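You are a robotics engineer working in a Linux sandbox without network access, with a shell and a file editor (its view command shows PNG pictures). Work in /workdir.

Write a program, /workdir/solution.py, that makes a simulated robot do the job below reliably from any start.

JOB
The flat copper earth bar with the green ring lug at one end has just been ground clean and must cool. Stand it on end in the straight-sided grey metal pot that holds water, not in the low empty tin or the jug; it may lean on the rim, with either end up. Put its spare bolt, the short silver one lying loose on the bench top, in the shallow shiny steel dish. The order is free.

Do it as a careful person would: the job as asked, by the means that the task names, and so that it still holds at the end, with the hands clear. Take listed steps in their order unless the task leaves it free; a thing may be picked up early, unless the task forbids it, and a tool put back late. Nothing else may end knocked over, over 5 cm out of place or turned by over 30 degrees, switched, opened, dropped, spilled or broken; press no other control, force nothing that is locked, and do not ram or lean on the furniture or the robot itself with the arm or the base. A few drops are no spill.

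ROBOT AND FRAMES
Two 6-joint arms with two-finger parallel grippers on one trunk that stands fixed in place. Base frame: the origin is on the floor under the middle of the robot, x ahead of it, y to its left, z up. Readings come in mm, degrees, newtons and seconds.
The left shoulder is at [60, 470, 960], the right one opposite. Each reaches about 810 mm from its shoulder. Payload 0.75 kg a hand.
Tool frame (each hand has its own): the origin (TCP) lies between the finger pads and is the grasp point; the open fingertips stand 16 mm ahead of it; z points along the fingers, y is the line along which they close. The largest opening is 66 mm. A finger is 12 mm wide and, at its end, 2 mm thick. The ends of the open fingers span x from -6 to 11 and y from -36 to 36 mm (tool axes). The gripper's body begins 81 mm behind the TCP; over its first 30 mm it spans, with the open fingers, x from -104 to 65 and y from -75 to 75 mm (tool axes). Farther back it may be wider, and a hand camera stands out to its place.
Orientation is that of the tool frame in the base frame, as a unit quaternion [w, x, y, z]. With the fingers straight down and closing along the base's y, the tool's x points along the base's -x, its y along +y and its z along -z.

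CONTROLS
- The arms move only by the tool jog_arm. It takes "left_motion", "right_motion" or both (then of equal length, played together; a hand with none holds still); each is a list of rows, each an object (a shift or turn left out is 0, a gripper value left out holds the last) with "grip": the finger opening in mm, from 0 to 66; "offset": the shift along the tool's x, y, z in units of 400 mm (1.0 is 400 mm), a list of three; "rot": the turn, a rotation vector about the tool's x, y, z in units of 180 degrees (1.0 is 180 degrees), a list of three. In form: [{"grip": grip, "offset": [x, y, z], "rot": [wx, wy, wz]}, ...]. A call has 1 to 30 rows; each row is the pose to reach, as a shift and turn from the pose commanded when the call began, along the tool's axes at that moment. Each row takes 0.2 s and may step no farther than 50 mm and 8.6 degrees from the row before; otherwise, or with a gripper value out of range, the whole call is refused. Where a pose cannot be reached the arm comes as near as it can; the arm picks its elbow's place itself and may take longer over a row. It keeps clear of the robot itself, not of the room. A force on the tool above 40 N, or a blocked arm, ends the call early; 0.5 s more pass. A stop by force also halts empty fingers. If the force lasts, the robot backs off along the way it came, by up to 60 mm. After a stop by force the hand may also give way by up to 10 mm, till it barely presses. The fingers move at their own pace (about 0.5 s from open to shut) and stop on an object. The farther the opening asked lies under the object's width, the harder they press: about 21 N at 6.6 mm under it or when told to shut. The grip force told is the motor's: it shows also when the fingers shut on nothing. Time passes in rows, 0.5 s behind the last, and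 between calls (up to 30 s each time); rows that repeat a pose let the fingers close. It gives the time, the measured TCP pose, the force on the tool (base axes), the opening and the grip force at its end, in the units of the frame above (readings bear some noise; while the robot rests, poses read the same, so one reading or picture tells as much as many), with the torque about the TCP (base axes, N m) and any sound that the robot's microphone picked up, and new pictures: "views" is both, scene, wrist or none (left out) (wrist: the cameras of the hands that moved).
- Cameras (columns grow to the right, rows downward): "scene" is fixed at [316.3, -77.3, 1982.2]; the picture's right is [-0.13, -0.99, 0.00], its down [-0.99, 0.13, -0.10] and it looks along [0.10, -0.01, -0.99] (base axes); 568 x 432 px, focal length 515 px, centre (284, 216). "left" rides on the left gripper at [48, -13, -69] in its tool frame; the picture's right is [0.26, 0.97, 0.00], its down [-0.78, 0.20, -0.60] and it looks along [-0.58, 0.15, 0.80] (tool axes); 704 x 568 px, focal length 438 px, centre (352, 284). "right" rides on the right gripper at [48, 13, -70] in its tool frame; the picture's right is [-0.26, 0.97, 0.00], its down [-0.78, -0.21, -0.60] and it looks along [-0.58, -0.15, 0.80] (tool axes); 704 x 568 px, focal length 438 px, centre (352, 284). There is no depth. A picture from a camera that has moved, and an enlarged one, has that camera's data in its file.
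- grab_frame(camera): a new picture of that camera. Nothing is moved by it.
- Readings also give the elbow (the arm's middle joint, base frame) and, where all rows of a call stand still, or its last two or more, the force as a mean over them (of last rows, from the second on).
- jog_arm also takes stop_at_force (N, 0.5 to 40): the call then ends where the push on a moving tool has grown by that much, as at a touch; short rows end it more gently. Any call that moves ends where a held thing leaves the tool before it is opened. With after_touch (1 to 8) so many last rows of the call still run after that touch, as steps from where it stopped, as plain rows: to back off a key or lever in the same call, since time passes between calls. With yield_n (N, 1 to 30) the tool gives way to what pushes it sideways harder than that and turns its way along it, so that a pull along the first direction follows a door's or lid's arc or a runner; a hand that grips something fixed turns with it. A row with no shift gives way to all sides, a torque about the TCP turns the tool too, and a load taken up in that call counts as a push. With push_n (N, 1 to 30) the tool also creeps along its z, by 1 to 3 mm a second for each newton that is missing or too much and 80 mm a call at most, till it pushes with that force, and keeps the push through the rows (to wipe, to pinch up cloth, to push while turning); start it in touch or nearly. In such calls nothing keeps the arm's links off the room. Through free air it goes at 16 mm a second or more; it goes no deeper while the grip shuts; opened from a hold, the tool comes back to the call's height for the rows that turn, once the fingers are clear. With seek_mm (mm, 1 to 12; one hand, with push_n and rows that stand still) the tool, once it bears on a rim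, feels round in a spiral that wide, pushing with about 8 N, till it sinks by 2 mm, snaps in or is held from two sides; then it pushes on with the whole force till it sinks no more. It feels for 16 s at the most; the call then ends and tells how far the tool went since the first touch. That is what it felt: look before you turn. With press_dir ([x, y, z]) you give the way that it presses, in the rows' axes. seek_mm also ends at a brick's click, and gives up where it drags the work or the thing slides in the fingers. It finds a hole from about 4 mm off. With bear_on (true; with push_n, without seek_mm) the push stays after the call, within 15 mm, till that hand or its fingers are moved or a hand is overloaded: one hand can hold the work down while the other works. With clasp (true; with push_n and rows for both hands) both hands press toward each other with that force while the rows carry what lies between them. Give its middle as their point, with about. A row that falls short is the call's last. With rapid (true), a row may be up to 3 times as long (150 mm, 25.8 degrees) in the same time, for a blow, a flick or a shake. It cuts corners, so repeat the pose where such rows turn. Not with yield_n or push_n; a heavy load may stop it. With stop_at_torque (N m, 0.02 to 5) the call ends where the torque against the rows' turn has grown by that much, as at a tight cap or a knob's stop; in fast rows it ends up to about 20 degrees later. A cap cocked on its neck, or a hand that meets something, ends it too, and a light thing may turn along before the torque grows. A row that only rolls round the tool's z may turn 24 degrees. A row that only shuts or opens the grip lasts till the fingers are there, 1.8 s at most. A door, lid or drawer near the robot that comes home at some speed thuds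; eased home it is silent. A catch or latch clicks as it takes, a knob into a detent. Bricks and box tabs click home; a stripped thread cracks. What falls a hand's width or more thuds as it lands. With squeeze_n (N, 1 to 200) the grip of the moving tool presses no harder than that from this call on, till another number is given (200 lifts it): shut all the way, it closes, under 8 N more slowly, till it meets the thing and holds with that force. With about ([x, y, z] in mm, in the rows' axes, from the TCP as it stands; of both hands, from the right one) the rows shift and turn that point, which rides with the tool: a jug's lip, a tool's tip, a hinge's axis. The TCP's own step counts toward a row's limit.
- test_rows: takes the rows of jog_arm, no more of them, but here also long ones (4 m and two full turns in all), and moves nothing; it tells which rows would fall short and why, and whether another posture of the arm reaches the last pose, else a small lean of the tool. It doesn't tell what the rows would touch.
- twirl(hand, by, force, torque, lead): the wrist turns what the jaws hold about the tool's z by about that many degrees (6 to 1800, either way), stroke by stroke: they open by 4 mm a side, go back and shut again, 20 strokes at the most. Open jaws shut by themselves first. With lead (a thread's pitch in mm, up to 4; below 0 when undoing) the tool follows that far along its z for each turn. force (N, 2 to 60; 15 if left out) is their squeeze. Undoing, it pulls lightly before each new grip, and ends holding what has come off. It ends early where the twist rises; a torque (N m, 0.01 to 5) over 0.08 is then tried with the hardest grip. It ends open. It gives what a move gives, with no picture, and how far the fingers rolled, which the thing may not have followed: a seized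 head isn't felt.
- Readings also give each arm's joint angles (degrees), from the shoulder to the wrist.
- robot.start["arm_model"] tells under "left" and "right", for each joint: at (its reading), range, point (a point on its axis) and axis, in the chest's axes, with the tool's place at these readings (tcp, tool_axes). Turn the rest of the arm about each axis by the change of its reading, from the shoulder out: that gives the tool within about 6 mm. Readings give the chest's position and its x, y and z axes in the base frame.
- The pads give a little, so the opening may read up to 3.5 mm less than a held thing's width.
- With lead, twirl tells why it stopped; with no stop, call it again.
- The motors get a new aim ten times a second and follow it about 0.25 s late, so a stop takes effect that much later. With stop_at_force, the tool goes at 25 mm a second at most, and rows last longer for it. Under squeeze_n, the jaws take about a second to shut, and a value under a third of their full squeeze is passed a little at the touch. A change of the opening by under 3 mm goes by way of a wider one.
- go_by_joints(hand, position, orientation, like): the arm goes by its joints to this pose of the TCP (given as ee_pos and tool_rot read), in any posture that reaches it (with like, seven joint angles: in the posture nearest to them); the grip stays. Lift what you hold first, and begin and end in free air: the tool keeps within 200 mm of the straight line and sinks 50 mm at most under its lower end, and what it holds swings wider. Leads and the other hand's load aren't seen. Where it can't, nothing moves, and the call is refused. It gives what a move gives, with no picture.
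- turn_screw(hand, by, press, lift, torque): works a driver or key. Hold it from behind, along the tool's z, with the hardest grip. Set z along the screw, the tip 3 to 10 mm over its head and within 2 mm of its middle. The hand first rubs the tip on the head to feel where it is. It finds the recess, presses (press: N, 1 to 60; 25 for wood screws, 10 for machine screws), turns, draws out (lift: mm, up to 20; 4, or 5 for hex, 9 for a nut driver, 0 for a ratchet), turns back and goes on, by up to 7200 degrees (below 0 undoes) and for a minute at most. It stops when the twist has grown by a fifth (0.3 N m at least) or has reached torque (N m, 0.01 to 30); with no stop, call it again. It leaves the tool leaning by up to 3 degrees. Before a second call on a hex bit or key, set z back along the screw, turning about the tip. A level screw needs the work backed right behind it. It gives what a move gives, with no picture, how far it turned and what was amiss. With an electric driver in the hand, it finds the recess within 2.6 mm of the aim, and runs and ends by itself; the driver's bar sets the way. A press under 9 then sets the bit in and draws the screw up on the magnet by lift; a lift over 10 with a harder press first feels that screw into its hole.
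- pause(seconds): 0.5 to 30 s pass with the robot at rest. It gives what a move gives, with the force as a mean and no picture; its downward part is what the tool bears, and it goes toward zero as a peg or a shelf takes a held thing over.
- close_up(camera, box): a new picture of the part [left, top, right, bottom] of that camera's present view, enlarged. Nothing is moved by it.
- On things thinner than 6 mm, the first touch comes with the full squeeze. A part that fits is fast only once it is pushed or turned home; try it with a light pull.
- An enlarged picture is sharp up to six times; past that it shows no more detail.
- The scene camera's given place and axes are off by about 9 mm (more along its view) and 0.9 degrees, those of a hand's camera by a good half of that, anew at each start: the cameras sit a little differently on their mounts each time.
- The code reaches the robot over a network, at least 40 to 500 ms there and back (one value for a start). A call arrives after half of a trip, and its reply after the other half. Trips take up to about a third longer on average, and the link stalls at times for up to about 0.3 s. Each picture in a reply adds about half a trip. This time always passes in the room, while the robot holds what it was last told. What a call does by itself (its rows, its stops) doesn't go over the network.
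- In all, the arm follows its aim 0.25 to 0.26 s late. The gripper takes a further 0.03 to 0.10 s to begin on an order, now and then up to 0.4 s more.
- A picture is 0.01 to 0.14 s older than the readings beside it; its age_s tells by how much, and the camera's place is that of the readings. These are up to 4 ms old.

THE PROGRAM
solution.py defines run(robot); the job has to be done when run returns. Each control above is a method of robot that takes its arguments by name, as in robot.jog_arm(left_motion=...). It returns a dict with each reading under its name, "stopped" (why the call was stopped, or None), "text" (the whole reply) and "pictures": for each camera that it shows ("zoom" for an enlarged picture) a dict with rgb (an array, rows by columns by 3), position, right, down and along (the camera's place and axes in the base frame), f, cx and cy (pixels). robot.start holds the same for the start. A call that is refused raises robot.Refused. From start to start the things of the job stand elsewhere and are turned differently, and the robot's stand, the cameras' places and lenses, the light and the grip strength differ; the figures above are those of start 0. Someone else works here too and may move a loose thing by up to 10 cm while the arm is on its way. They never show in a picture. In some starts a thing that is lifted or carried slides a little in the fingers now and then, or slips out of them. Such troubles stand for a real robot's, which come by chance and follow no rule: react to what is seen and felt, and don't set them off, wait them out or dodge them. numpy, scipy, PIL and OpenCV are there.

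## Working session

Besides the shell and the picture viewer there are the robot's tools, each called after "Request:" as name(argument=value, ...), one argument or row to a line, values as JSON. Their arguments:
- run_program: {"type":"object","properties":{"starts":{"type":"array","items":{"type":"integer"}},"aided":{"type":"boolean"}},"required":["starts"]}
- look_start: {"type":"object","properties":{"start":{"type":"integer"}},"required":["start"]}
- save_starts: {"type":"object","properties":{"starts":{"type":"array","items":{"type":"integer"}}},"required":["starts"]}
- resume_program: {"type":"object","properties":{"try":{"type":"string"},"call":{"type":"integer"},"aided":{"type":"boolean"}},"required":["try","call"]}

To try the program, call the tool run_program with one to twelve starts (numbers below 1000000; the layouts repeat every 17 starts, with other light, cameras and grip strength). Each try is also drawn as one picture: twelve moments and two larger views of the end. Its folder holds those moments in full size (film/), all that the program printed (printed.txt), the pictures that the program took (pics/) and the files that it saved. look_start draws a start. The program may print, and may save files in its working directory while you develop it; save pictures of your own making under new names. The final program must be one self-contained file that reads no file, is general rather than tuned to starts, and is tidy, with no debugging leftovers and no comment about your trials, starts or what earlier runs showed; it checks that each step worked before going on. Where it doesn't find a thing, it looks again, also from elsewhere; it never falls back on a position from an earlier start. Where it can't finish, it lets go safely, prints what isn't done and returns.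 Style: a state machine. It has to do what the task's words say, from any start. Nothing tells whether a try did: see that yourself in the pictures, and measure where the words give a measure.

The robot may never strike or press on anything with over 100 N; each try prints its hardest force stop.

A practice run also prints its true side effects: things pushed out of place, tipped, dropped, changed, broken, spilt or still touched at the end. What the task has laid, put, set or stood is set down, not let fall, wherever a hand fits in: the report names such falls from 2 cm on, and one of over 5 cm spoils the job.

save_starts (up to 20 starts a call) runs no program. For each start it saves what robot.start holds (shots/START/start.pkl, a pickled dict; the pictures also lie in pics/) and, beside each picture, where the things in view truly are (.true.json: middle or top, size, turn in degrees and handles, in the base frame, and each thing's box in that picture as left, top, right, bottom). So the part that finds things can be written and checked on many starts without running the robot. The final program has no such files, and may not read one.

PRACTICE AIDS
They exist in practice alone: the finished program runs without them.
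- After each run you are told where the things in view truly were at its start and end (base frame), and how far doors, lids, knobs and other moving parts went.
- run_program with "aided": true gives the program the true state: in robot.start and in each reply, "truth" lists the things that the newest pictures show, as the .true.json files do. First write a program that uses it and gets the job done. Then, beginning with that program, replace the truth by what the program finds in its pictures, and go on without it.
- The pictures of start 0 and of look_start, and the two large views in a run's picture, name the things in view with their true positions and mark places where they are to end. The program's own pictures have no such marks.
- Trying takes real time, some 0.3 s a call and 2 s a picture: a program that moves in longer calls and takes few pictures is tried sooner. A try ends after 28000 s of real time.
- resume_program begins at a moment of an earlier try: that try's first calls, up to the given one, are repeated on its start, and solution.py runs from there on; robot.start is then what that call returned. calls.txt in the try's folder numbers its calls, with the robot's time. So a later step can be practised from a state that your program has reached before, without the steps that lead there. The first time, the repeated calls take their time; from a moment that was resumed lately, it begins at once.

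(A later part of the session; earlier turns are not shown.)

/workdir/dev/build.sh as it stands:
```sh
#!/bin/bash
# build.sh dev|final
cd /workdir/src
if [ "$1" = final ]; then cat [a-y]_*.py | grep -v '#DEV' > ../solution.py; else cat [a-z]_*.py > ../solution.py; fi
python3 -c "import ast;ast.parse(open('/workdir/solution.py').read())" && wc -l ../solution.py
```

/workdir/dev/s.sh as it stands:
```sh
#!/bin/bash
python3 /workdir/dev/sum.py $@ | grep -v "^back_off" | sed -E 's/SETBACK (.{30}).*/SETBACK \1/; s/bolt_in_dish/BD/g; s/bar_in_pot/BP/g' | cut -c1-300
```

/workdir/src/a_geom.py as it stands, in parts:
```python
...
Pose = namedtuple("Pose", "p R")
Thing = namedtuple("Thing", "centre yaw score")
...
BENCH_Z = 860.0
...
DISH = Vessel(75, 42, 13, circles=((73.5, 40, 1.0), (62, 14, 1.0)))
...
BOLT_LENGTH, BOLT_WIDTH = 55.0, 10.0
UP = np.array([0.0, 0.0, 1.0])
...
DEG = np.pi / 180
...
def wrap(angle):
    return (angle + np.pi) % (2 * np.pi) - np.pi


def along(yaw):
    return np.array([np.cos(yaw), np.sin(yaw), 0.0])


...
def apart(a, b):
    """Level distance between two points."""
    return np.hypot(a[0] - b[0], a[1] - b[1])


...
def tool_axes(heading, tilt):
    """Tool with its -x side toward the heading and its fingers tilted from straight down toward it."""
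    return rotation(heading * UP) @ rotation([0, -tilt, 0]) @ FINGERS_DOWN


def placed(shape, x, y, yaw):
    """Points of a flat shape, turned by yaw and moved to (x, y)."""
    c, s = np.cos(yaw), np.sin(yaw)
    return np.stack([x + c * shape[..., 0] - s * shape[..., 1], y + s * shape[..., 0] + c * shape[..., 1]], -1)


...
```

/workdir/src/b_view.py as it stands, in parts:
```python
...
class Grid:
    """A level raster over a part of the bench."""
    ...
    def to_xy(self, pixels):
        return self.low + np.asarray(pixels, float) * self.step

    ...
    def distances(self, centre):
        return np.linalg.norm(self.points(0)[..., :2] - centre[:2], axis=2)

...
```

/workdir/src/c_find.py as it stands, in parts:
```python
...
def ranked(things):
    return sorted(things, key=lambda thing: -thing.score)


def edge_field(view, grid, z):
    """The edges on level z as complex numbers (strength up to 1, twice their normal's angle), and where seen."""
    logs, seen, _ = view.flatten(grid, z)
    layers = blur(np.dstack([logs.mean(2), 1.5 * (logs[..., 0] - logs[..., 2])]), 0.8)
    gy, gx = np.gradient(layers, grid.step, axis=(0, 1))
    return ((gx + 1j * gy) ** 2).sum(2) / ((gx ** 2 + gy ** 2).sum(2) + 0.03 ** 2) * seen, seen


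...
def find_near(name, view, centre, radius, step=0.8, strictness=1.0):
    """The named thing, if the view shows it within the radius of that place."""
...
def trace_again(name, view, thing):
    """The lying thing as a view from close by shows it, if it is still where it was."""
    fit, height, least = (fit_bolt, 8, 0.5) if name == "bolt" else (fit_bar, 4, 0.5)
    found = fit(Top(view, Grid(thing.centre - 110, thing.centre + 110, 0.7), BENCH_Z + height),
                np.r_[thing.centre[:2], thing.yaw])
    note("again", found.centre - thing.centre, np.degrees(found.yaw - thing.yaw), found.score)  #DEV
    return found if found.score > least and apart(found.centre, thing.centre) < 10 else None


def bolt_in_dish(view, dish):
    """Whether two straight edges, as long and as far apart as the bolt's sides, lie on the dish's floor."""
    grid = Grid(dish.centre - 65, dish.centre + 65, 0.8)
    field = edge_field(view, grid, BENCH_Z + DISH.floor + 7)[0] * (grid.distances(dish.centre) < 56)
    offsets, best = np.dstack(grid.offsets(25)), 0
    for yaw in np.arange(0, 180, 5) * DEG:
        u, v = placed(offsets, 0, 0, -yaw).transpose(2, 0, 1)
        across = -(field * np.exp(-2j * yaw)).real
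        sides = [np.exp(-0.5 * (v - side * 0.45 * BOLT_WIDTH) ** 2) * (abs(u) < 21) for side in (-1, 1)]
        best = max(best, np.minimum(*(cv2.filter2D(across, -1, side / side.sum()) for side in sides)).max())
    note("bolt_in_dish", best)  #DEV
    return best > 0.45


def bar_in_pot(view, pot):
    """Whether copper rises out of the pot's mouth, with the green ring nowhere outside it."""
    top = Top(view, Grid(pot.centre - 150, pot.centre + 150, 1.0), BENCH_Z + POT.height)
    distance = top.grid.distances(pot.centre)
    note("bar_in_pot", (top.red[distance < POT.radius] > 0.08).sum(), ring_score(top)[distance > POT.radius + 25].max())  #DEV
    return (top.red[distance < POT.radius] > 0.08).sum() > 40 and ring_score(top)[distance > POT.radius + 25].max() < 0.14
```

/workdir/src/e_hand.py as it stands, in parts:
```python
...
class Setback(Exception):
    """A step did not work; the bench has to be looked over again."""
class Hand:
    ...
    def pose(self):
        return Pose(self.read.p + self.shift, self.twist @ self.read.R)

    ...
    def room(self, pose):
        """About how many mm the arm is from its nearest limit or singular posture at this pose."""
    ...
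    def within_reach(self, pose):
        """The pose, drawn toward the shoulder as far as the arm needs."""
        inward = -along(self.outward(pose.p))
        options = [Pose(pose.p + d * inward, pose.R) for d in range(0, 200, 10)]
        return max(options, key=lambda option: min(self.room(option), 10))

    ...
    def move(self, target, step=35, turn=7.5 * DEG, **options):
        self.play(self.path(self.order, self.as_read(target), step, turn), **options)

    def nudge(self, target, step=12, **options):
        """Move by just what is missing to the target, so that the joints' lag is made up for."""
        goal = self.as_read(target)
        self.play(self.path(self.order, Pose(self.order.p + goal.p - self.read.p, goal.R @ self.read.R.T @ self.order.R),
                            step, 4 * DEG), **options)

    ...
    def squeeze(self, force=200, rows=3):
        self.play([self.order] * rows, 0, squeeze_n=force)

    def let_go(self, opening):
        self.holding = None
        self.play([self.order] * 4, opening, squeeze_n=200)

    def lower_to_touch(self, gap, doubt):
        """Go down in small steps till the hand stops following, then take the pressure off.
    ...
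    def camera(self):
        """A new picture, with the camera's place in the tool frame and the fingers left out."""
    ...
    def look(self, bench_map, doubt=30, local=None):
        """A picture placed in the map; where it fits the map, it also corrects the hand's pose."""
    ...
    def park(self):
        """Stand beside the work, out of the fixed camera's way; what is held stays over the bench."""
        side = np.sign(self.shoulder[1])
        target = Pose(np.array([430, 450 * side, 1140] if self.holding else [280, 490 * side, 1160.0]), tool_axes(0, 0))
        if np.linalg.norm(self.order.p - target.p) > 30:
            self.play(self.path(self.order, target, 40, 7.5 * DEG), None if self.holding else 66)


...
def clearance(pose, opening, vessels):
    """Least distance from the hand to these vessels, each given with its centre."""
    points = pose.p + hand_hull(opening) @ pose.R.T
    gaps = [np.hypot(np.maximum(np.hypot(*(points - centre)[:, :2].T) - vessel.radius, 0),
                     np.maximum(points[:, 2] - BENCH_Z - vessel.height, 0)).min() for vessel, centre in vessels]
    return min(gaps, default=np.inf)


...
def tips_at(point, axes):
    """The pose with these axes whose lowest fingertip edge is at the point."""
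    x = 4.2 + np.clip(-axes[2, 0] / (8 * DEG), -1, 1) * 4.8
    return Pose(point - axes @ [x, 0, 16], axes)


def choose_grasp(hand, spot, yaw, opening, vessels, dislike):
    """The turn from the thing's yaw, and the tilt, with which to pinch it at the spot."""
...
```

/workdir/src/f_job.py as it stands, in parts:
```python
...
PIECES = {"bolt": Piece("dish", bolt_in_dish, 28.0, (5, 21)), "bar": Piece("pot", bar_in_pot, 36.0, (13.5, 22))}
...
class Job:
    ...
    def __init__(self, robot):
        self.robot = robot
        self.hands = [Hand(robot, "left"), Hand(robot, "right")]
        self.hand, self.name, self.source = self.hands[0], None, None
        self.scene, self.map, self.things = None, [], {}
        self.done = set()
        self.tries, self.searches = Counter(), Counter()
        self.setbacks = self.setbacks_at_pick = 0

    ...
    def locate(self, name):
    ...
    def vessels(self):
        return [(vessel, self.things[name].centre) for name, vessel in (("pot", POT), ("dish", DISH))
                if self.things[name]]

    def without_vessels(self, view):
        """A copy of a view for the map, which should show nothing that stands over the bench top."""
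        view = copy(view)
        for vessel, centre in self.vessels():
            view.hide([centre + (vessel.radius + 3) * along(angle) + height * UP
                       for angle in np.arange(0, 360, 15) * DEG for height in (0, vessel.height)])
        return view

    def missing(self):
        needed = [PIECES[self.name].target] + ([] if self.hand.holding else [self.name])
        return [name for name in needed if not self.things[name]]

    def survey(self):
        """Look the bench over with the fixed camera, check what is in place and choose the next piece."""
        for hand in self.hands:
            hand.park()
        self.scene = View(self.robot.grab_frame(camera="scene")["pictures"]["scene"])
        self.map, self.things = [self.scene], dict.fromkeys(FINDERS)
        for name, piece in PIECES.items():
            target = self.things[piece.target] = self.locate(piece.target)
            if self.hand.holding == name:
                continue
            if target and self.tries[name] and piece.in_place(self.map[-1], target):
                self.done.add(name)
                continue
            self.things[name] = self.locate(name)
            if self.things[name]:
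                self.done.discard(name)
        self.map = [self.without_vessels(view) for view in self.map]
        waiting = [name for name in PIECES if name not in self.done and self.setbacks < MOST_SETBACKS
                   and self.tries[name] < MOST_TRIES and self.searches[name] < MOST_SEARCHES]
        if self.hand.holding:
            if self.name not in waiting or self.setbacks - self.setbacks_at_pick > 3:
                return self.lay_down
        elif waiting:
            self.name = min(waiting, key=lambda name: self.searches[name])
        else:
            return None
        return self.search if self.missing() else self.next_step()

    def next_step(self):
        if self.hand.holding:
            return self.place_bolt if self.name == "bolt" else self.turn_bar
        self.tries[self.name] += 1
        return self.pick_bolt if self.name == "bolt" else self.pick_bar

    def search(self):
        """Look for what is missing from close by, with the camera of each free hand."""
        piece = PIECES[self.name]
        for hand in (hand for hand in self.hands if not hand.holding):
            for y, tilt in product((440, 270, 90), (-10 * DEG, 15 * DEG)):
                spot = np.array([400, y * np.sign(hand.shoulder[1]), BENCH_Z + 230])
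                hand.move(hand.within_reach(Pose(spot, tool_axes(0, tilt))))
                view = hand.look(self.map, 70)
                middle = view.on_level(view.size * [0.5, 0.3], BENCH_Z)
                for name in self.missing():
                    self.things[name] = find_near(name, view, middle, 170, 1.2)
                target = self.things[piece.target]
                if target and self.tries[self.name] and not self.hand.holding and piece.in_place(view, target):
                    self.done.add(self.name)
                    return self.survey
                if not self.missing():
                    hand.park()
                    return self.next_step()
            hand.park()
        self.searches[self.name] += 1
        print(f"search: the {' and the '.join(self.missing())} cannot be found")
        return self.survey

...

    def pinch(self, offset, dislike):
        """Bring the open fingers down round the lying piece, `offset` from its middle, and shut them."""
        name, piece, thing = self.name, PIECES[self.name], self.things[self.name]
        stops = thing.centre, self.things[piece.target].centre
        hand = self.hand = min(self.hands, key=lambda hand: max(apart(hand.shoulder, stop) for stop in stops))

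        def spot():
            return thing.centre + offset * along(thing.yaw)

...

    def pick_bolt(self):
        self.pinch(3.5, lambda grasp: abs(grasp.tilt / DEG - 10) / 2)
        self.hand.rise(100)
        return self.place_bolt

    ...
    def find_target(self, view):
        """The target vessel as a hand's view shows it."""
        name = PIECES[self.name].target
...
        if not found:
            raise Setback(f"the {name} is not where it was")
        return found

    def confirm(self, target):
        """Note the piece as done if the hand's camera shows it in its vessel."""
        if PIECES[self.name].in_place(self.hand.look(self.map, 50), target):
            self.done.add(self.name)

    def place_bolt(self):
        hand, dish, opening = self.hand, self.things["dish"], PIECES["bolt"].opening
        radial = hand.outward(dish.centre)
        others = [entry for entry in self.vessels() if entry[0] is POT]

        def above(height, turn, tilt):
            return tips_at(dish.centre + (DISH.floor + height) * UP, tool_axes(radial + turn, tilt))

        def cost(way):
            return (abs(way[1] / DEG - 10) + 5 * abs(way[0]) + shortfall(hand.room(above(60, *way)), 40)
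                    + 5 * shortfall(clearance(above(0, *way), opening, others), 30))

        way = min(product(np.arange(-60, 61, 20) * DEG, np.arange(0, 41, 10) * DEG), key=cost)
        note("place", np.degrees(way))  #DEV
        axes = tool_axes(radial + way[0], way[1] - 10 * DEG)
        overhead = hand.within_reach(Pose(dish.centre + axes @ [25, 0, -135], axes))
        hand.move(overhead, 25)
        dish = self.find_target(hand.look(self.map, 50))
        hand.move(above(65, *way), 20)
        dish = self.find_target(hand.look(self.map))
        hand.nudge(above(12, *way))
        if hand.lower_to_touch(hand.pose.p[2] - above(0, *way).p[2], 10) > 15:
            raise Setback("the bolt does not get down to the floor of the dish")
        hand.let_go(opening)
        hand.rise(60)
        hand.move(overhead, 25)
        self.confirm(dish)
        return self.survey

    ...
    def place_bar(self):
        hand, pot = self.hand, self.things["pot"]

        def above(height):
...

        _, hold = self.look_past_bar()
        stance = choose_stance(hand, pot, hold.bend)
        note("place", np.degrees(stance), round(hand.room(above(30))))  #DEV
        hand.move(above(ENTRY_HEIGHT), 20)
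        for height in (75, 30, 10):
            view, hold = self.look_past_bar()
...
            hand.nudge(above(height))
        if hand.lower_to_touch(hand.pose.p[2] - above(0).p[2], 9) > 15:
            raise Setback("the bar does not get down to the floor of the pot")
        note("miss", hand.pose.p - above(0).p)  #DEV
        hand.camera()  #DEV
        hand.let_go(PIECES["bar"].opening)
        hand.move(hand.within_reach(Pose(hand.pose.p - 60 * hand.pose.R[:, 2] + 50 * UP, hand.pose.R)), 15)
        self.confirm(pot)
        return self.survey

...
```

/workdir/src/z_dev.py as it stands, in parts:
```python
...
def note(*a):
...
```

```bash
cd /workdir/src; python3 - <<'E'
def rep(a,b):
    global s
    assert s.count(a)==1,(s.count(a),a)
    s=s.replace(a,b)
s=open('c_find.py').read()
a=s.index('def bolt_in_dish'); b=s.index('def bar_in_pot')
s=s[:a]+'''def bolt_in_dish(view, dish):
    """The bolt on the dish's floor, known by its two straight sides, or None."""
    grid = Grid(dish.centre - 65, dish.centre + 65, 0.8)
    field = edge_field(view, grid, BENCH_Z + DISH.floor + 7)[0] * (grid.distances(dish.centre) < 58)
    offsets, found = np.dstack(grid.offsets(27)), []
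    for yaw in np.arange(0, 180, 4) * DEG:
        u, v = placed(offsets, 0, 0, -yaw).transpose(2, 0, 1)
        across = -(field * np.exp(-2j * yaw)).real
        sides = [np.exp(-0.5 * (v - side * 0.45 * BOLT_WIDTH) ** 2) * (abs(u) < 23) for side in (-1, 1)]
        score = np.minimum(*(cv2.filter2D(across, -1, side / side.sum()) for side in sides))
        _, best, _, cell = cv2.minMaxLoc(score)
        found.append(Thing(np.r_[grid.to_xy(cell), BENCH_Z + DISH.floor], yaw, best))
    bolt = ranked(found)[0]
    note("bolt_in_dish", bolt.score)  #DEV
    return bolt if bolt.score > 0.42 else None


'''+s[b:]
open('c_find.py','w').write(s)

s=open('f_job.py').read()
rep('''        self.done = set()
''','''        self.set_down, self.done = set(), set()
''')
rep('''            if target and self.tries[name] and piece.in_place(self.map[-1], target):
                self.done.add(name)
                continue
            self.things[name] = self.locate(name)
            if self.things[name]:
                self.done.discard(name)
''','''            if self.hand.holding != name and not self.check_in_place(name, self.map[-1]):
                self.things[name] = self.locate(name)
                if self.things[name]:
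                    self.done.discard(name)
''')
rep('''            target = self.things[piece.target] = self.locate(piece.target)
            if self.hand.holding == name:
                continue
''','''            self.things[piece.target] = self.locate(piece.target)
''')
rep('''    def survey(self):''','''    def check_in_place(self, name, view):
        """Whether the view shows the piece in its vessel. A bolt that only fell in has yet to be set down."""
        target = self.things[PIECES[name].target]
        seen = target and self.tries[name] and PIECES[name].in_place(view, target)
        if seen and name == "bolt" and name not in self.set_down:
            self.things[name] = seen
        elif seen:
            self.done.add(name)
        return bool(seen)

    def survey(self):''')
rep('''        piece = PIECES[self.name]
        for hand in (hand''','''        for hand in (hand''')
rep('''                target = self.things[piece.target]
                if target and self.tries[self.name] and not self.hand.holding and piece.in_place(view, target):
                    self.done.add(self.name)
                    return self.survey
                if not self.missing():
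                    hand.park()
                    return self.next_step()
''','''                if not self.hand.holding:
                    self.check_in_place(self.name, view)
                if self.name in self.done or not self.missing():
                    hand.park()
                    return self.survey if self.name in self.done else self.next_step()
''')
a=s.index('    def pinch('); b=s.index('    def pick_bolt')
s=s[:a]+'''    def look_at_piece(self, thing, near):
        """The lying piece as the hand's camera shows it, from overhead or from near."""
        if thing.centre[2] > BENCH_Z:
            found = bolt_in_dish(self.hand.look([] if near else self.map, 70), self.things["dish"])
            found = found and found._replace(yaw=thing.yaw + wrap(2 * (found.yaw - thing.yaw)) / 2)
        elif near:
            found = trace_again(self.name, self.hand.look(self.map), thing)
        else:
            view = self.hand.look(self.map, 70)
            self.map.insert(0, self.without_vessels(view))
            found = find_near(self.name, view, thing.centre, 20)
        if not found or apart(found.centre, thing.centre) > (10 if near else 20):
            raise Setback(f"the {self.name} is not where it was")
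        return found

    def pinch(self, offset, dislike):
        """Bring the open fingers down round the lying piece, `offset` from its middle, and shut them."""
        name, piece, thing = self.name, PIECES[self.name], self.things[self.name]
        stops = thing.centre, self.things[piece.target].centre
        hand = self.hand = min(self.hands, key=lambda hand: max(apart(hand.shoulder, stop) for stop in stops))

        def spot():
            return thing.centre + offset * along(thing.yaw)

        def above(height):
            return tips_at(spot() + height * UP, tool_axes(heading, grasp.tilt))

        grasp = choose_grasp(hand, spot(), thing.yaw, piece.opening, self.vessels(), dislike)
        heading = thing.yaw + grasp.turn
        note("grasp", np.degrees(grasp), hand.room(above(0)), clearance(above(0), piece.opening, self.vessels()))  #DEV
        overhead = thing.centre - (55 if name == "bar" else 10) * along(heading) + 170 * UP
        hand.move(hand.within_reach(Pose(overhead, tool_axes(heading, 0))))
        thing = self.look_at_piece(thing, near=False)
        hand.move(above(45), 20, grip=piece.opening)
        for height in (16, 6, 6):
            thing = self.look_at_piece(thing, near=True)
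            if height > 6 or np.linalg.norm(hand.pose.p - above(height).p) > 5:
                hand.nudge(above(height))
        note("miss", hand.pose.p - above(6).p)  #DEV
        if hand.lower_to_touch(hand.pose.p[2] - above(0).p[2], 5) > 8:
            raise Setback(f"the fingers do not get down beside the {name}")
        hand.squeeze()
        if not piece.widths[0] < hand.opening < piece.widths[1]:
            hand.let_go(piece.opening)
            raise Setback(f"the fingers have not shut on the {name}")
        hand.holding = name
        self.set_down.discard(name)
        self.source, self.setbacks_at_pick = (spot(), thing.yaw, grasp), self.setbacks

'''+s[b:]
rep('''        """The target vessel as a hand's view shows it."""''','''        """The target vessel as a hand's view shows it."""''')
rep('''    def confirm(self, target):
        """Note the piece as done if the hand's camera shows it in its vessel."""
        if PIECES[self.name].in_place(self.hand.look(self.map, 50), target):
            self.done.add(self.name)
''','''    def release(self, gap, doubt):
        """Lower the held piece till the vessel's floor, about `gap` below, bears it, and open the fingers."""
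        piece = PIECES[self.name]
        if self.hand.lower_to_touch(gap, doubt) > 15:
            raise Setback(f"the {self.name} does not get down to the floor of the {piece.target}")
        if self.name == "bar": self.hand.camera()  #DEV
        self.hand.let_go(piece.opening)
        self.set_down.add(self.name)
''')
rep('''        if hand.lower_to_touch(hand.pose.p[2] - above(0, *way).p[2], 10) > 15:
            raise Setback("the bolt does not get down to the floor of the dish")
        hand.let_go(opening)
''','''        self.release(hand.pose.p[2] - above(0, *way).p[2], 10)
''')
rep("self.confirm(dish)",'self.check_in_place("bolt", hand.look(self.map, 50))')
rep("self.confirm(pot)",'self.check_in_place("bar", hand.look(self.map, 50))')
rep('''        if hand.lower_to_touch(hand.pose.p[2] - above(0).p[2], 9) > 15:
            raise Setback("the bar does not get down to the floor of the pot")
        note("miss", hand.pose.p - above(0).p)  #DEV
        hand.camera()  #DEV
        hand.let_go(PIECES["bar"].opening)
''','''        self.release(hand.pose.p[2] - above(0).p[2], 9)
        note("miss", hand.pose.p - above(0).p)  #DEV
''')
open('f_job.py','w').write(s)
s=open('c_find.py').read()
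rep('''    """The lying thing as a view from close by shows it, if it is still where it was."""
    fit, height, least = (fit_bolt, 8, 0.5) if name == "bolt" else (fit_bar, 4, 0.5)''','''    """The lying thing's outline fitted anew to a view from close by; None if it no longer fits."""
    fit, height = (fit_bolt, 8) if name == "bolt" else (fit_bar, 4)''')
rep("return found if found.score > least and apart(found.centre, thing.centre) < 10 else None","return found if found.score > 0.5 else None")
open('c_find.py','w').write(s)
E
../dev/build.sh dev; ../dev/s.sh 018 | grep -E "^(#|turn|place_bar)"; grep -n "" ../runs/018_start45/calls.txt | sed -n 18,26p
```

```text
1184 ../solution.py
#### 018_start43
turn_bar: <108 999> h17/30/8 
place_bar: <108 999> h17/31/8 place [-150. 16. 5.] 89 <107 1002> h17/31/7 pot=0.79 <99 942> h17/31/7 pot=0.79 <94 883> h18/32/7 pot=0.73 touch -0.72 miss [-1.5 0.9 -0.5] <95 864> <97 864> BP 127 0.0 
#### 018_start45
turn_bar: <49 1003> h-7/25/-6 <64 982> h8/25/-6 
place_bar: <64 982> h8/25/-6 place [-160. 16. 5.] 40 <75 991> h9/27/-6 pot=0.76 <80 937> h8/26/-6 pot=0.78 <86 882> h11/27/-7 pot=0.71 touch 2.48 miss [0.3 1.3 4.1] <83 866> <79 864> BP 206 0.0 
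#### 018_start49
turn_bar: <114 986> h10/28/10 
place_bar: <114 986> h10/28/10 place [-160. 28. 20.] 60 <116 1000> h10/28/10 pot=0.75 <114 947> h10/28/10 pot=0.73 <105 890> h15/26/9 pot=0.61 touch -1.77 miss [0.7 -1. -1.9] <109 864> <131 864> BP 427 0.0 
#### 018_start52
turn_bar: <119 1002> h5/28/11 <117 999> h7/28/11 
place_bar: <117 1000> h7/28/11 place [-160. 28. 5.] 17 <118 1005> h7/28/10 pot=0.73 <105 945> h7/28/11 pot=0.72 <95 898> h8/29/10 pot=0.57 touch -5.13 miss [0.7 -0.7 -2.2] <94 867> <99 864> BP 128 0.0 
#### 018_start53
turn_bar: <107 1008> h18/35/8 
place_bar: <107 1008> h18/35/8 place [160. 20. 5.] 41 <110 998> h18/35/8 pot=0.78 <101 932> h18/35/8 pot=0.8 <94 886> h20/34/8 pot=0.78 touch 2.18 miss [-2.7 -2.9 2.4] <95 864> <98 863> BP 94 0.0 
#### 018_start58
turn_bar: <117 1001> h8/32/8 
place_bar: <117 1001> h8/32/8 place [160. 20. 5.] 36 <110 1001> h8/32/8 pot=0.74 <101 937> h8/31/8 pot=0.76 <95 896> h9/32/9 pot=0.61 touch 1.55 miss [-1.8 -0.6 1.6] <95 864> <97 864> BP 120 0.01 
#### 018_start59
turn_bar: <126 1013> h1/32/10 <92 985> h35/29/10 
place_bar: <92 985> h35/29/10 place [130. 16. 5.] 172 <106 1002> h35/28/10 pot=0.43 <100 944> h28/29/14 pot=0.42 <95 890> h27/30/9 pot=0.77 touch 0.31 miss [-1.2 -0.1 0.1] <95 864> <96 863> BP 309 0.01 
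#### 018_start63
turn_bar: <111 991> h12/27/10 
place_bar: <111 992> h12/27/10 place [160. 24. 5.] 34 <113 999> h12/25/10 pot=0.72 <103 941> h13/27/10 pot=0.75 <96 900> h14/28/9 pot=0.74 touch -0.48 miss [-2. -1.4 -0.3] <95 864> <97 864> BP 77 0.04 
18:18 36.1 s jog_arm
19:19 37.1 s jog_arm
20:20 38.6 s jog_arm
21:21 40.6 s jog_arm
22:22 42.7 s jog_arm
23:23 43.5 s jog_arm
24:24 44.8 s jog_arm
25:25 47.1 s jog_arm
26:26 47.3 s grab_frame
```

Request:
run_program(
  starts=[45],
  aided=true,
)

```text
start 45: the program ran to its end; ended at 220 s after 114 calls; force stops 0; side effects: none; picture: runs/019_start45/film.png
truly, at the start (base frame, mm): copper earth bar middle [433.0, 237.0, 862.0], turned 140.0 degrees; quench pot middle [379.0, 43.0, 910.0], turned 89.0 degrees; bolt middle [422.0, -375.0, 868.0], turned 22.0 degrees; steel parts dish middle [368.0, -223.0, 881.0], turned -127.0 degrees; stone cover middle [325.0, 667.0, 975.0], turned to 0.0 degrees (shut 0.0, open 85.0); plaited rope middle [471.0, 758.0, 971.0]; sanding block middle [575.0, -175.0, 875.0], turned -32.0 degrees; plaited rope middle [582.0, 684.0, 949.0]; plaited rope middle [500.0, 785.0, 986.0]; plaited rope middle [476.0, 804.0, 982.0]; steel base plate middle [610.0, -295.0, 865.0], turned -90.0 degrees; bit case lid middle [581.0, 763.0, 991.0], turned to -0.0 degrees (shut 0.0, open 110.0); upturned wooden box middle [509.0, 779.0, 910.0], turned -90.0 degrees; pliers handle middle [575.0, 779.0, 1004.0], turned to 0.0 degrees (shut 0.0, open 30.0); bit case middle [579.0, 763.0, 973.0], turned -82.0 degrees
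truly, at the end (base frame, mm): copper earth bar middle [349.0, 67.0, 949.0], turned -32.0 degrees; quench pot middle [379.0, 43.0, 910.0], turned 89.0 degrees; bolt middle [375.0, -219.0, 882.0], turned 40.0 degrees; steel parts dish middle [368.0, -223.0, 881.0], turned -127.0 degrees; stone cover middle [325.0, 667.0, 975.0], turned to 0.0 degrees (shut 0.0, open 85.0); vice jaw middle [258.0, -685.0, 930.0], slid to 0.0 (shut 0.0, open 80.0); vice screw bar middle [183.0, -685.0, 906.0], turned to 0.0 degrees (shut 0.0, open 200.0); plaited rope middle [582.0, 684.0, 949.0]; upturned wooden box middle [509.0, 779.0, 910.0], turned -90.0 degrees
truly, parts that move: stone cover turns from 0 (shut) to 85 (open) degrees: 0 at the start, 0 to 0 on the way, 0 at the end; bit case lid turns from 0 (shut) to 110 (open) degrees: -0 at the start, -0 to -0 on the way, -0 at the end; pliers handle turns from 0 (shut) to 30 (open) degrees: 0 at the start, 0 to 0 on the way, 0 at the end; vice jaw slides from 0 (shut) to 80 (open) mm: 0 at the start, 0 to 0 on the way, 0 at the end; vice screw bar turns from 0 (shut) to 200 (open) degrees: 0 at the start, 0 to 0 on the way, 0 at the end; rag drawer slides from 0 (shut) to 320 (open) mm: 0 at the start, 0 to 0 on the way, 0 at the end; jack release valve turns from 0 (shut) to 180 (open) degrees: 0 at the start, 0 to 0 on the way, 0 at the end; jack pump lever turns from -8 (shut) to 40 (open) degrees: -0 at the start, -0 to -0 on the way, -0 at the end
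pick_bolt: the bolt has slipped out of the fingers
back_off: the right arm was stopped: stopped in row 1 (right hand): the held thing left the tool; the commanded pose is now the measured one
The bolt is in the dish.
The bar is in the pot.
```

```bash
cd /workdir; wc -l src/*; cat dev/build.sh; cat src/f_job.py
```

```text
   89 src/a_geom.py
  264 src/b_view.py
  169 src/c_find.py
   59 src/d_held.py
  236 src/e_hand.py
  332 src/f_job.py
   35 src/z_dev.py
 1184 total
#!/bin/bash
# build.sh dev|final
cd /workdir/src
if [ "$1" = final ]; then cat [a-y]_*.py | grep -v '#DEV' > ../solution.py; else cat [a-z]_*.py > ../solution.py; fi
python3 -c "import ast;ast.parse(open('/workdir/solution.py').read())" && wc -l ../solution.py
# ---------------------------------------------------------------- the job

Piece = namedtuple("Piece", "target in_place opening widths")
PIECES = {"bolt": Piece("dish", bolt_in_dish, 28.0, (5, 21)), "bar": Piece("pot", bar_in_pot, 36.0, (13.5, 22))}
MOST_TRIES, MOST_SEARCHES, MOST_SETBACKS = 8, 3, 20
CARRY_Z = BENCH_Z + 280


class Job:
    """A state machine: each state is a method that returns the next state, or None at the end.

    survey -> pick_bolt -> place_bolt -> survey
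    survey -> pick_bar -> turn_bar -> place_bar -> survey
    survey -> search, where the fixed camera misses something
    survey -> lay_down, where what is held cannot be put in its place
    any setback -> back_off -> survey
    """

    def __init__(self, robot):
        self.robot = robot
        self.hands = [Hand(robot, "left"), Hand(robot, "right")]
        self.hand, self.name, self.source = self.hands[0], None, None
        self.scene, self.map, self.things = None, [], {}
        self.set_down, self.done = set(), set()
        self.tries, self.searches = Counter(), Counter()
        self.setbacks = self.setbacks_at_pick = 0

    def run(self):
        state = self.survey
        while state and self.setbacks < 2 * MOST_SETBACKS:
            note("==", state.__name__)  #DEV
            try:
                state = state()
            except Setback as setback:
                print(f"{state.__name__}: {setback}")
                note("SETBACK", setback)  #DEV
                self.setbacks += 1
                state = self.back_off
        for name, piece in PIECES.items():
            print(f"The {name} is in the {piece.target}." if name in self.done else
                  f"NOT DONE: the {name} is not seen in the {piece.target}.")

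    # -------- looking and deciding

    def close_up(self, centre):
        """An enlarged picture of the fixed camera; it also sharpens the map there."""
        scene = self.scene
        half = 150 * scene.f / ((centre - scene.p) @ scene.R[:, 2]) * scene.size / scene.size[1]
        middle = np.clip(scene.project(centre), half, scene.size - half)
        box = np.r_[middle - half, middle + half].round().astype(int).tolist()
        self.map.append(View(self.robot.close_up(camera="scene", box=box)["pictures"]["zoom"]))
        return self.map[-1]

    def locate(self, name):
        search, least = FINDERS[name]
        for rough in search(self.scene, *WORK_AREA, 1.8)[:3]:
            if rough.score > 0.75 * least:
                thing = find_near(name, self.close_up(rough.centre), rough.centre, 25)
                if thing:
                    return thing
        return None

    def vessels(self):
        return [(vessel, self.things[name].centre) for name, vessel in (("pot", POT), ("dish", DISH))
                if self.things[name]]

    def without_vessels(self, view):
        """A copy of a view for the map, which should show nothing that stands over the bench top."""
        view = copy(view)
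        for vessel, centre in self.vessels():
            view.hide([centre + (vessel.radius + 3) * along(angle) + height * UP
                       for angle in np.arange(0, 360, 15) * DEG for height in (0, vessel.height)])
        return view

    def missing(self):
        needed = [PIECES[self.name].target] + ([] if self.hand.holding else [self.name])
        return [name for name in needed if not self.things[name]]

    def check_in_place(self, name, view):
        """Whether the view shows the piece in its vessel. A bolt that only fell in has yet to be set down."""
        target = self.things[PIECES[name].target]
        seen = target and self.tries[name] and PIECES[name].in_place(view, target)
        if seen and name == "bolt" and name not in self.set_down:
            self.things[name] = seen
        elif seen:
            self.done.add(name)
        return bool(seen)

    def survey(self):
        """Look the bench over with the fixed camera, check what is in place and choose the next piece."""
        for hand in self.hands:
            hand.park()
        self.scene = View(self.robot.grab_frame(camera="scene")["pictures"]["scene"])
        self.map, self.things = [self.scene], dict.fromkeys(FINDERS)
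        for name, piece in PIECES.items():
            self.things[piece.target] = self.locate(piece.target)
            if self.hand.holding != name and not self.check_in_place(name, self.map[-1]):
                self.things[name] = self.locate(name)
                if self.things[name]:
                    self.done.discard(name)
        self.map = [self.without_vessels(view) for view in self.map]
        waiting = [name for name in PIECES if name not in self.done and self.setbacks < MOST_SETBACKS
                   and self.tries[name] < MOST_TRIES and self.searches[name] < MOST_SEARCHES]
        if self.hand.holding:
            if self.name not in waiting or self.setbacks - self.setbacks_at_pick > 3:
                return self.lay_down
        elif waiting:
            self.name = min(waiting, key=lambda name: self.searches[name])
        else:
            return None
        return self.search if self.missing() else self.next_step()

    def next_step(self):
        if self.hand.holding:
            return self.place_bolt if self.name == "bolt" else self.turn_bar
        self.tries[self.name] += 1
        return self.pick_bolt if self.name == "bolt" else self.pick_bar

    def search(self):
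        """Look for what is missing from close by, with the camera of each free hand."""
        for hand in (hand for hand in self.hands if not hand.holding):
            for y, tilt in product((440, 270, 90), (-10 * DEG, 15 * DEG)):
                spot = np.array([400, y * np.sign(hand.shoulder[1]), BENCH_Z + 230])
                hand.move(hand.within_reach(Pose(spot, tool_axes(0, tilt))))
                view = hand.look(self.map, 70)
                middle = view.on_level(view.size * [0.5, 0.3], BENCH_Z)
                for name in self.missing():
                    self.things[name] = find_near(name, view, middle, 170, 1.2)
                if not self.hand.holding:
                    self.check_in_place(self.name, view)
                if self.name in self.done or not self.missing():
                    hand.park()
                    return self.survey if self.name in self.done else self.next_step()
            hand.park()
        self.searches[self.name] += 1
        print(f"search: the {' and the '.join(self.missing())} cannot be found")
        return self.survey

    def back_off(self):
        for hand in self.hands:
            height = (CARRY_Z if hand.holding == "bar" else BENCH_Z + 190) - hand.pose.p[2]
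            if height > 20:
                hand.rise(height)
        return self.survey

    # -------- picking up

    def look_at_piece(self, thing, near):
        """The lying piece as the hand's camera shows it, from overhead or from near."""
        if thing.centre[2] > BENCH_Z:
            found = bolt_in_dish(self.hand.look([] if near else self.map, 70), self.things["dish"])
            found = found and found._replace(yaw=thing.yaw + wrap(2 * (found.yaw - thing.yaw)) / 2)
        elif near:
            found = trace_again(self.name, self.hand.look(self.map), thing)
        else:
            view = self.hand.look(self.map, 70)
            self.map.insert(0, self.without_vessels(view))
            found = find_near(self.name, view, thing.centre, 20)
        if not found or apart(found.centre, thing.centre) > (10 if near else 20):
            raise Setback(f"the {self.name} is not where it was")
        return found

    def pinch(self, offset, dislike):
        """Bring the open fingers down round the lying piece, `offset` from its middle, and shut them."""
        name, piece, thing = self.name, PIECES[self.name], self.things[self.name]
        stops = thing.centre, self.things[piece.target].centre
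        hand = self.hand = min(self.hands, key=lambda hand: max(apart(hand.shoulder, stop) for stop in stops))

        def spot():
            return thing.centre + offset * along(thing.yaw)

        def above(height):
            return tips_at(spot() + height * UP, tool_axes(heading, grasp.tilt))

        grasp = choose_grasp(hand, spot(), thing.yaw, piece.opening, self.vessels(), dislike)
        heading = thing.yaw + grasp.turn
        note("grasp", np.degrees(grasp), hand.room(above(0)), clearance(above(0), piece.opening, self.vessels()))  #DEV
        overhead = thing.centre - (55 if name == "bar" else 10) * along(heading) + 170 * UP
        hand.move(hand.within_reach(Pose(overhead, tool_axes(heading, 0))))
        thing = self.look_at_piece(thing, near=False)
        hand.move(above(45), 20, grip=piece.opening)
        for height in (16, 6, 6):
            thing = self.look_at_piece(thing, near=True)
            if height > 6 or np.linalg.norm(hand.pose.p - above(height).p) > 5:
                hand.nudge(above(height))
        note("miss", hand.pose.p - above(6).p)  #DEV
        if hand.lower_to_touch(hand.pose.p[2] - above(0).p[2], 5) > 8:
            raise Setback(f"the fingers do not get down beside the {name}")
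        hand.squeeze()
        if not piece.widths[0] < hand.opening < piece.widths[1]:
            hand.let_go(piece.opening)
            raise Setback(f"the fingers have not shut on the {name}")
        hand.holding = name
        self.set_down.discard(name)
        self.source, self.setbacks_at_pick = (spot(), thing.yaw, grasp), self.setbacks

    def pick_bolt(self):
        self.pinch(3.5, lambda grasp: abs(grasp.tilt / DEG - 10) / 2)
        self.hand.rise(100)
        return self.place_bolt

    def pick_bar(self):
        """Pinch the bar's edges near its plain end, so lightly that it swings upright as it is lifted."""
        def dislike(grasp):
            facing_ring = np.cos(grasp.turn) > 0
            return abs(grasp.tilt / DEG - 10) / 2 if facing_ring else 20 + abs(grasp.tilt / DEG + 10) / 2

        self.pinch(BAR_INSET - BAR_LENGTH / 2, dislike)
        hand, (spot, yaw, grasp) = self.hand, self.source
        hand.squeeze(5)
        hand.rise(175, 10)
        tilt = 23 * DEG if np.cos(grasp.turn) > 0 else grasp.tilt
        hand.move(hand.within_reach(Pose(np.r_[spot[:2], CARRY_Z], tool_axes(yaw + grasp.turn, tilt))), 15, 3 * DEG)
        hand.squeeze()
        return self.turn_bar

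    # -------- putting in place

    def find_target(self, view):
        """The target vessel as a hand's view shows it."""
        name = PIECES[self.name].target
        found = find_near(name, view, self.things[name].centre, 25, 1.0, strictness=0.8)
        if not found:
            raise Setback(f"the {name} is not where it was")
        return found

    def release(self, gap, doubt):
        """Lower the held piece till the vessel's floor, about `gap` below, bears it, and open the fingers."""
        piece = PIECES[self.name]
        if self.hand.lower_to_touch(gap, doubt) > 15:
            raise Setback(f"the {self.name} does not get down to the floor of the {piece.target}")
        if self.name == "bar": self.hand.camera()  #DEV
        self.hand.let_go(piece.opening)
        self.set_down.add(self.name)

    def place_bolt(self):
        hand, dish, opening = self.hand, self.things["dish"], PIECES["bolt"].opening
        radial = hand.outward(dish.centre)
        others = [entry for entry in self.vessels() if entry[0] is POT]

        def above(height, turn, tilt):
            return tips_at(dish.centre + (DISH.floor + height) * UP, tool_axes(radial + turn, tilt))

        def cost(way):
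            return (abs(way[1] / DEG - 10) + 5 * abs(way[0]) + shortfall(hand.room(above(60, *way)), 40)
                    + 5 * shortfall(clearance(above(0, *way), opening, others), 30))

        way = min(product(np.arange(-60, 61, 20) * DEG, np.arange(0, 41, 10) * DEG), key=cost)
        note("place", np.degrees(way))  #DEV
        axes = tool_axes(radial + way[0], way[1] - 10 * DEG)
        overhead = hand.within_reach(Pose(dish.centre + axes @ [25, 0, -135], axes))
        hand.move(overhead, 25)
        dish = self.find_target(hand.look(self.map, 50))
        hand.move(above(65, *way), 20)
        dish = self.find_target(hand.look(self.map))
        hand.nudge(above(12, *way))
        self.release(hand.pose.p[2] - above(0, *way).p[2], 10)
        hand.rise(60)
        hand.move(overhead, 25)
        self.check_in_place("bolt", hand.look(self.map, 50))
        return self.survey

    def look_past_bar(self):
        """A picture in the map with the held bar left out, and how that lies in the fingers."""
        local = self.hand.camera()
        hold = find_hold(local)
        if not hold:
            raise Setback("the bar is not seen in the fingers")
        for corners in (STRIP_CORNERS, RING_CORNERS):
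            local.hide(hold.points(corners))
        return self.hand.look(self.map, 50, local), hold

    def turn_bar(self):
        """Turn the hand so that its camera looks down past the bar, and let the bar hang down there."""
        hand = self.hand
        turn = choose_stance(hand, self.things["pot"], 12 * DEG).turn
        spot = hand.within_reach(Pose(np.r_[hand.pose.p[:2], CARRY_Z], FINGERS_DOWN)).p
        hand.move(Pose(spot, tool_axes(hand.outward(spot) + turn, -35 * DEG)), 20, 6 * DEG)
        for force in (5, 3, 2):
            if self.look_past_bar()[1].bend > 5 * DEG:
                break
            hand.squeeze(force, 6)
            hand.squeeze()
        return self.place_bar

    def place_bar(self):
        hand, pot = self.hand, self.things["pot"]

        def above(height):
            return standing(hand, hold, pot, stance, height)

        _, hold = self.look_past_bar()
        stance = choose_stance(hand, pot, hold.bend)
        note("place", np.degrees(stance), round(hand.room(above(30))))  #DEV
        hand.move(above(ENTRY_HEIGHT), 20)
        for height in (75, 30, 10):
            view, hold = self.look_past_bar()
            pot = self.find_target(view)
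            hand.nudge(above(height))
        self.release(hand.pose.p[2] - above(0).p[2], 9)
        note("miss", hand.pose.p - above(0).p)  #DEV
        hand.move(hand.within_reach(Pose(hand.pose.p - 60 * hand.pose.R[:, 2] + 50 * UP, hand.pose.R)), 15)
        self.check_in_place("bar", hand.look(self.map, 50))
        return self.survey

    def lay_down(self):
        """Put what is held back where it lay; the bar is stood on its ring and swung down about it."""
        hand, (spot, yaw, grasp) = self.hand, self.source
        length = BAR_LENGTH - BAR_INSET if self.name == "bar" else 0
        hanging_tilt = grasp.tilt if np.cos(grasp.turn) > 0 or not length else -40 * DEG

        def swung(lean, height):
            point = spot + length * ((1 - np.sin(lean)) * along(yaw) + np.cos(lean) * UP) + height * UP
            tilt = np.interp(lean, (30 * DEG, 60 * DEG), (hanging_tilt, grasp.tilt))
            return tips_at(point, tool_axes(yaw + grasp.turn, tilt))

        hand.move(hand.within_reach(swung(30 * DEG, 130)), 25)
        hand.look(self.map, 50)
        hand.move(swung(30 * DEG, 20), 15)
        hand.squeeze(5)
        for lean in np.arange(45, 91, 15) * DEG:
            hand.move(swung(lean, 10), 10)
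        hand.look(self.map)
        hand.lower_to_touch(hand.pose.p[2] - swung(90 * DEG, 0).p[2], 10)
        hand.let_go(PIECES[self.name].opening)
        return self.back_off


def run(robot):
    Job(robot).run()
```

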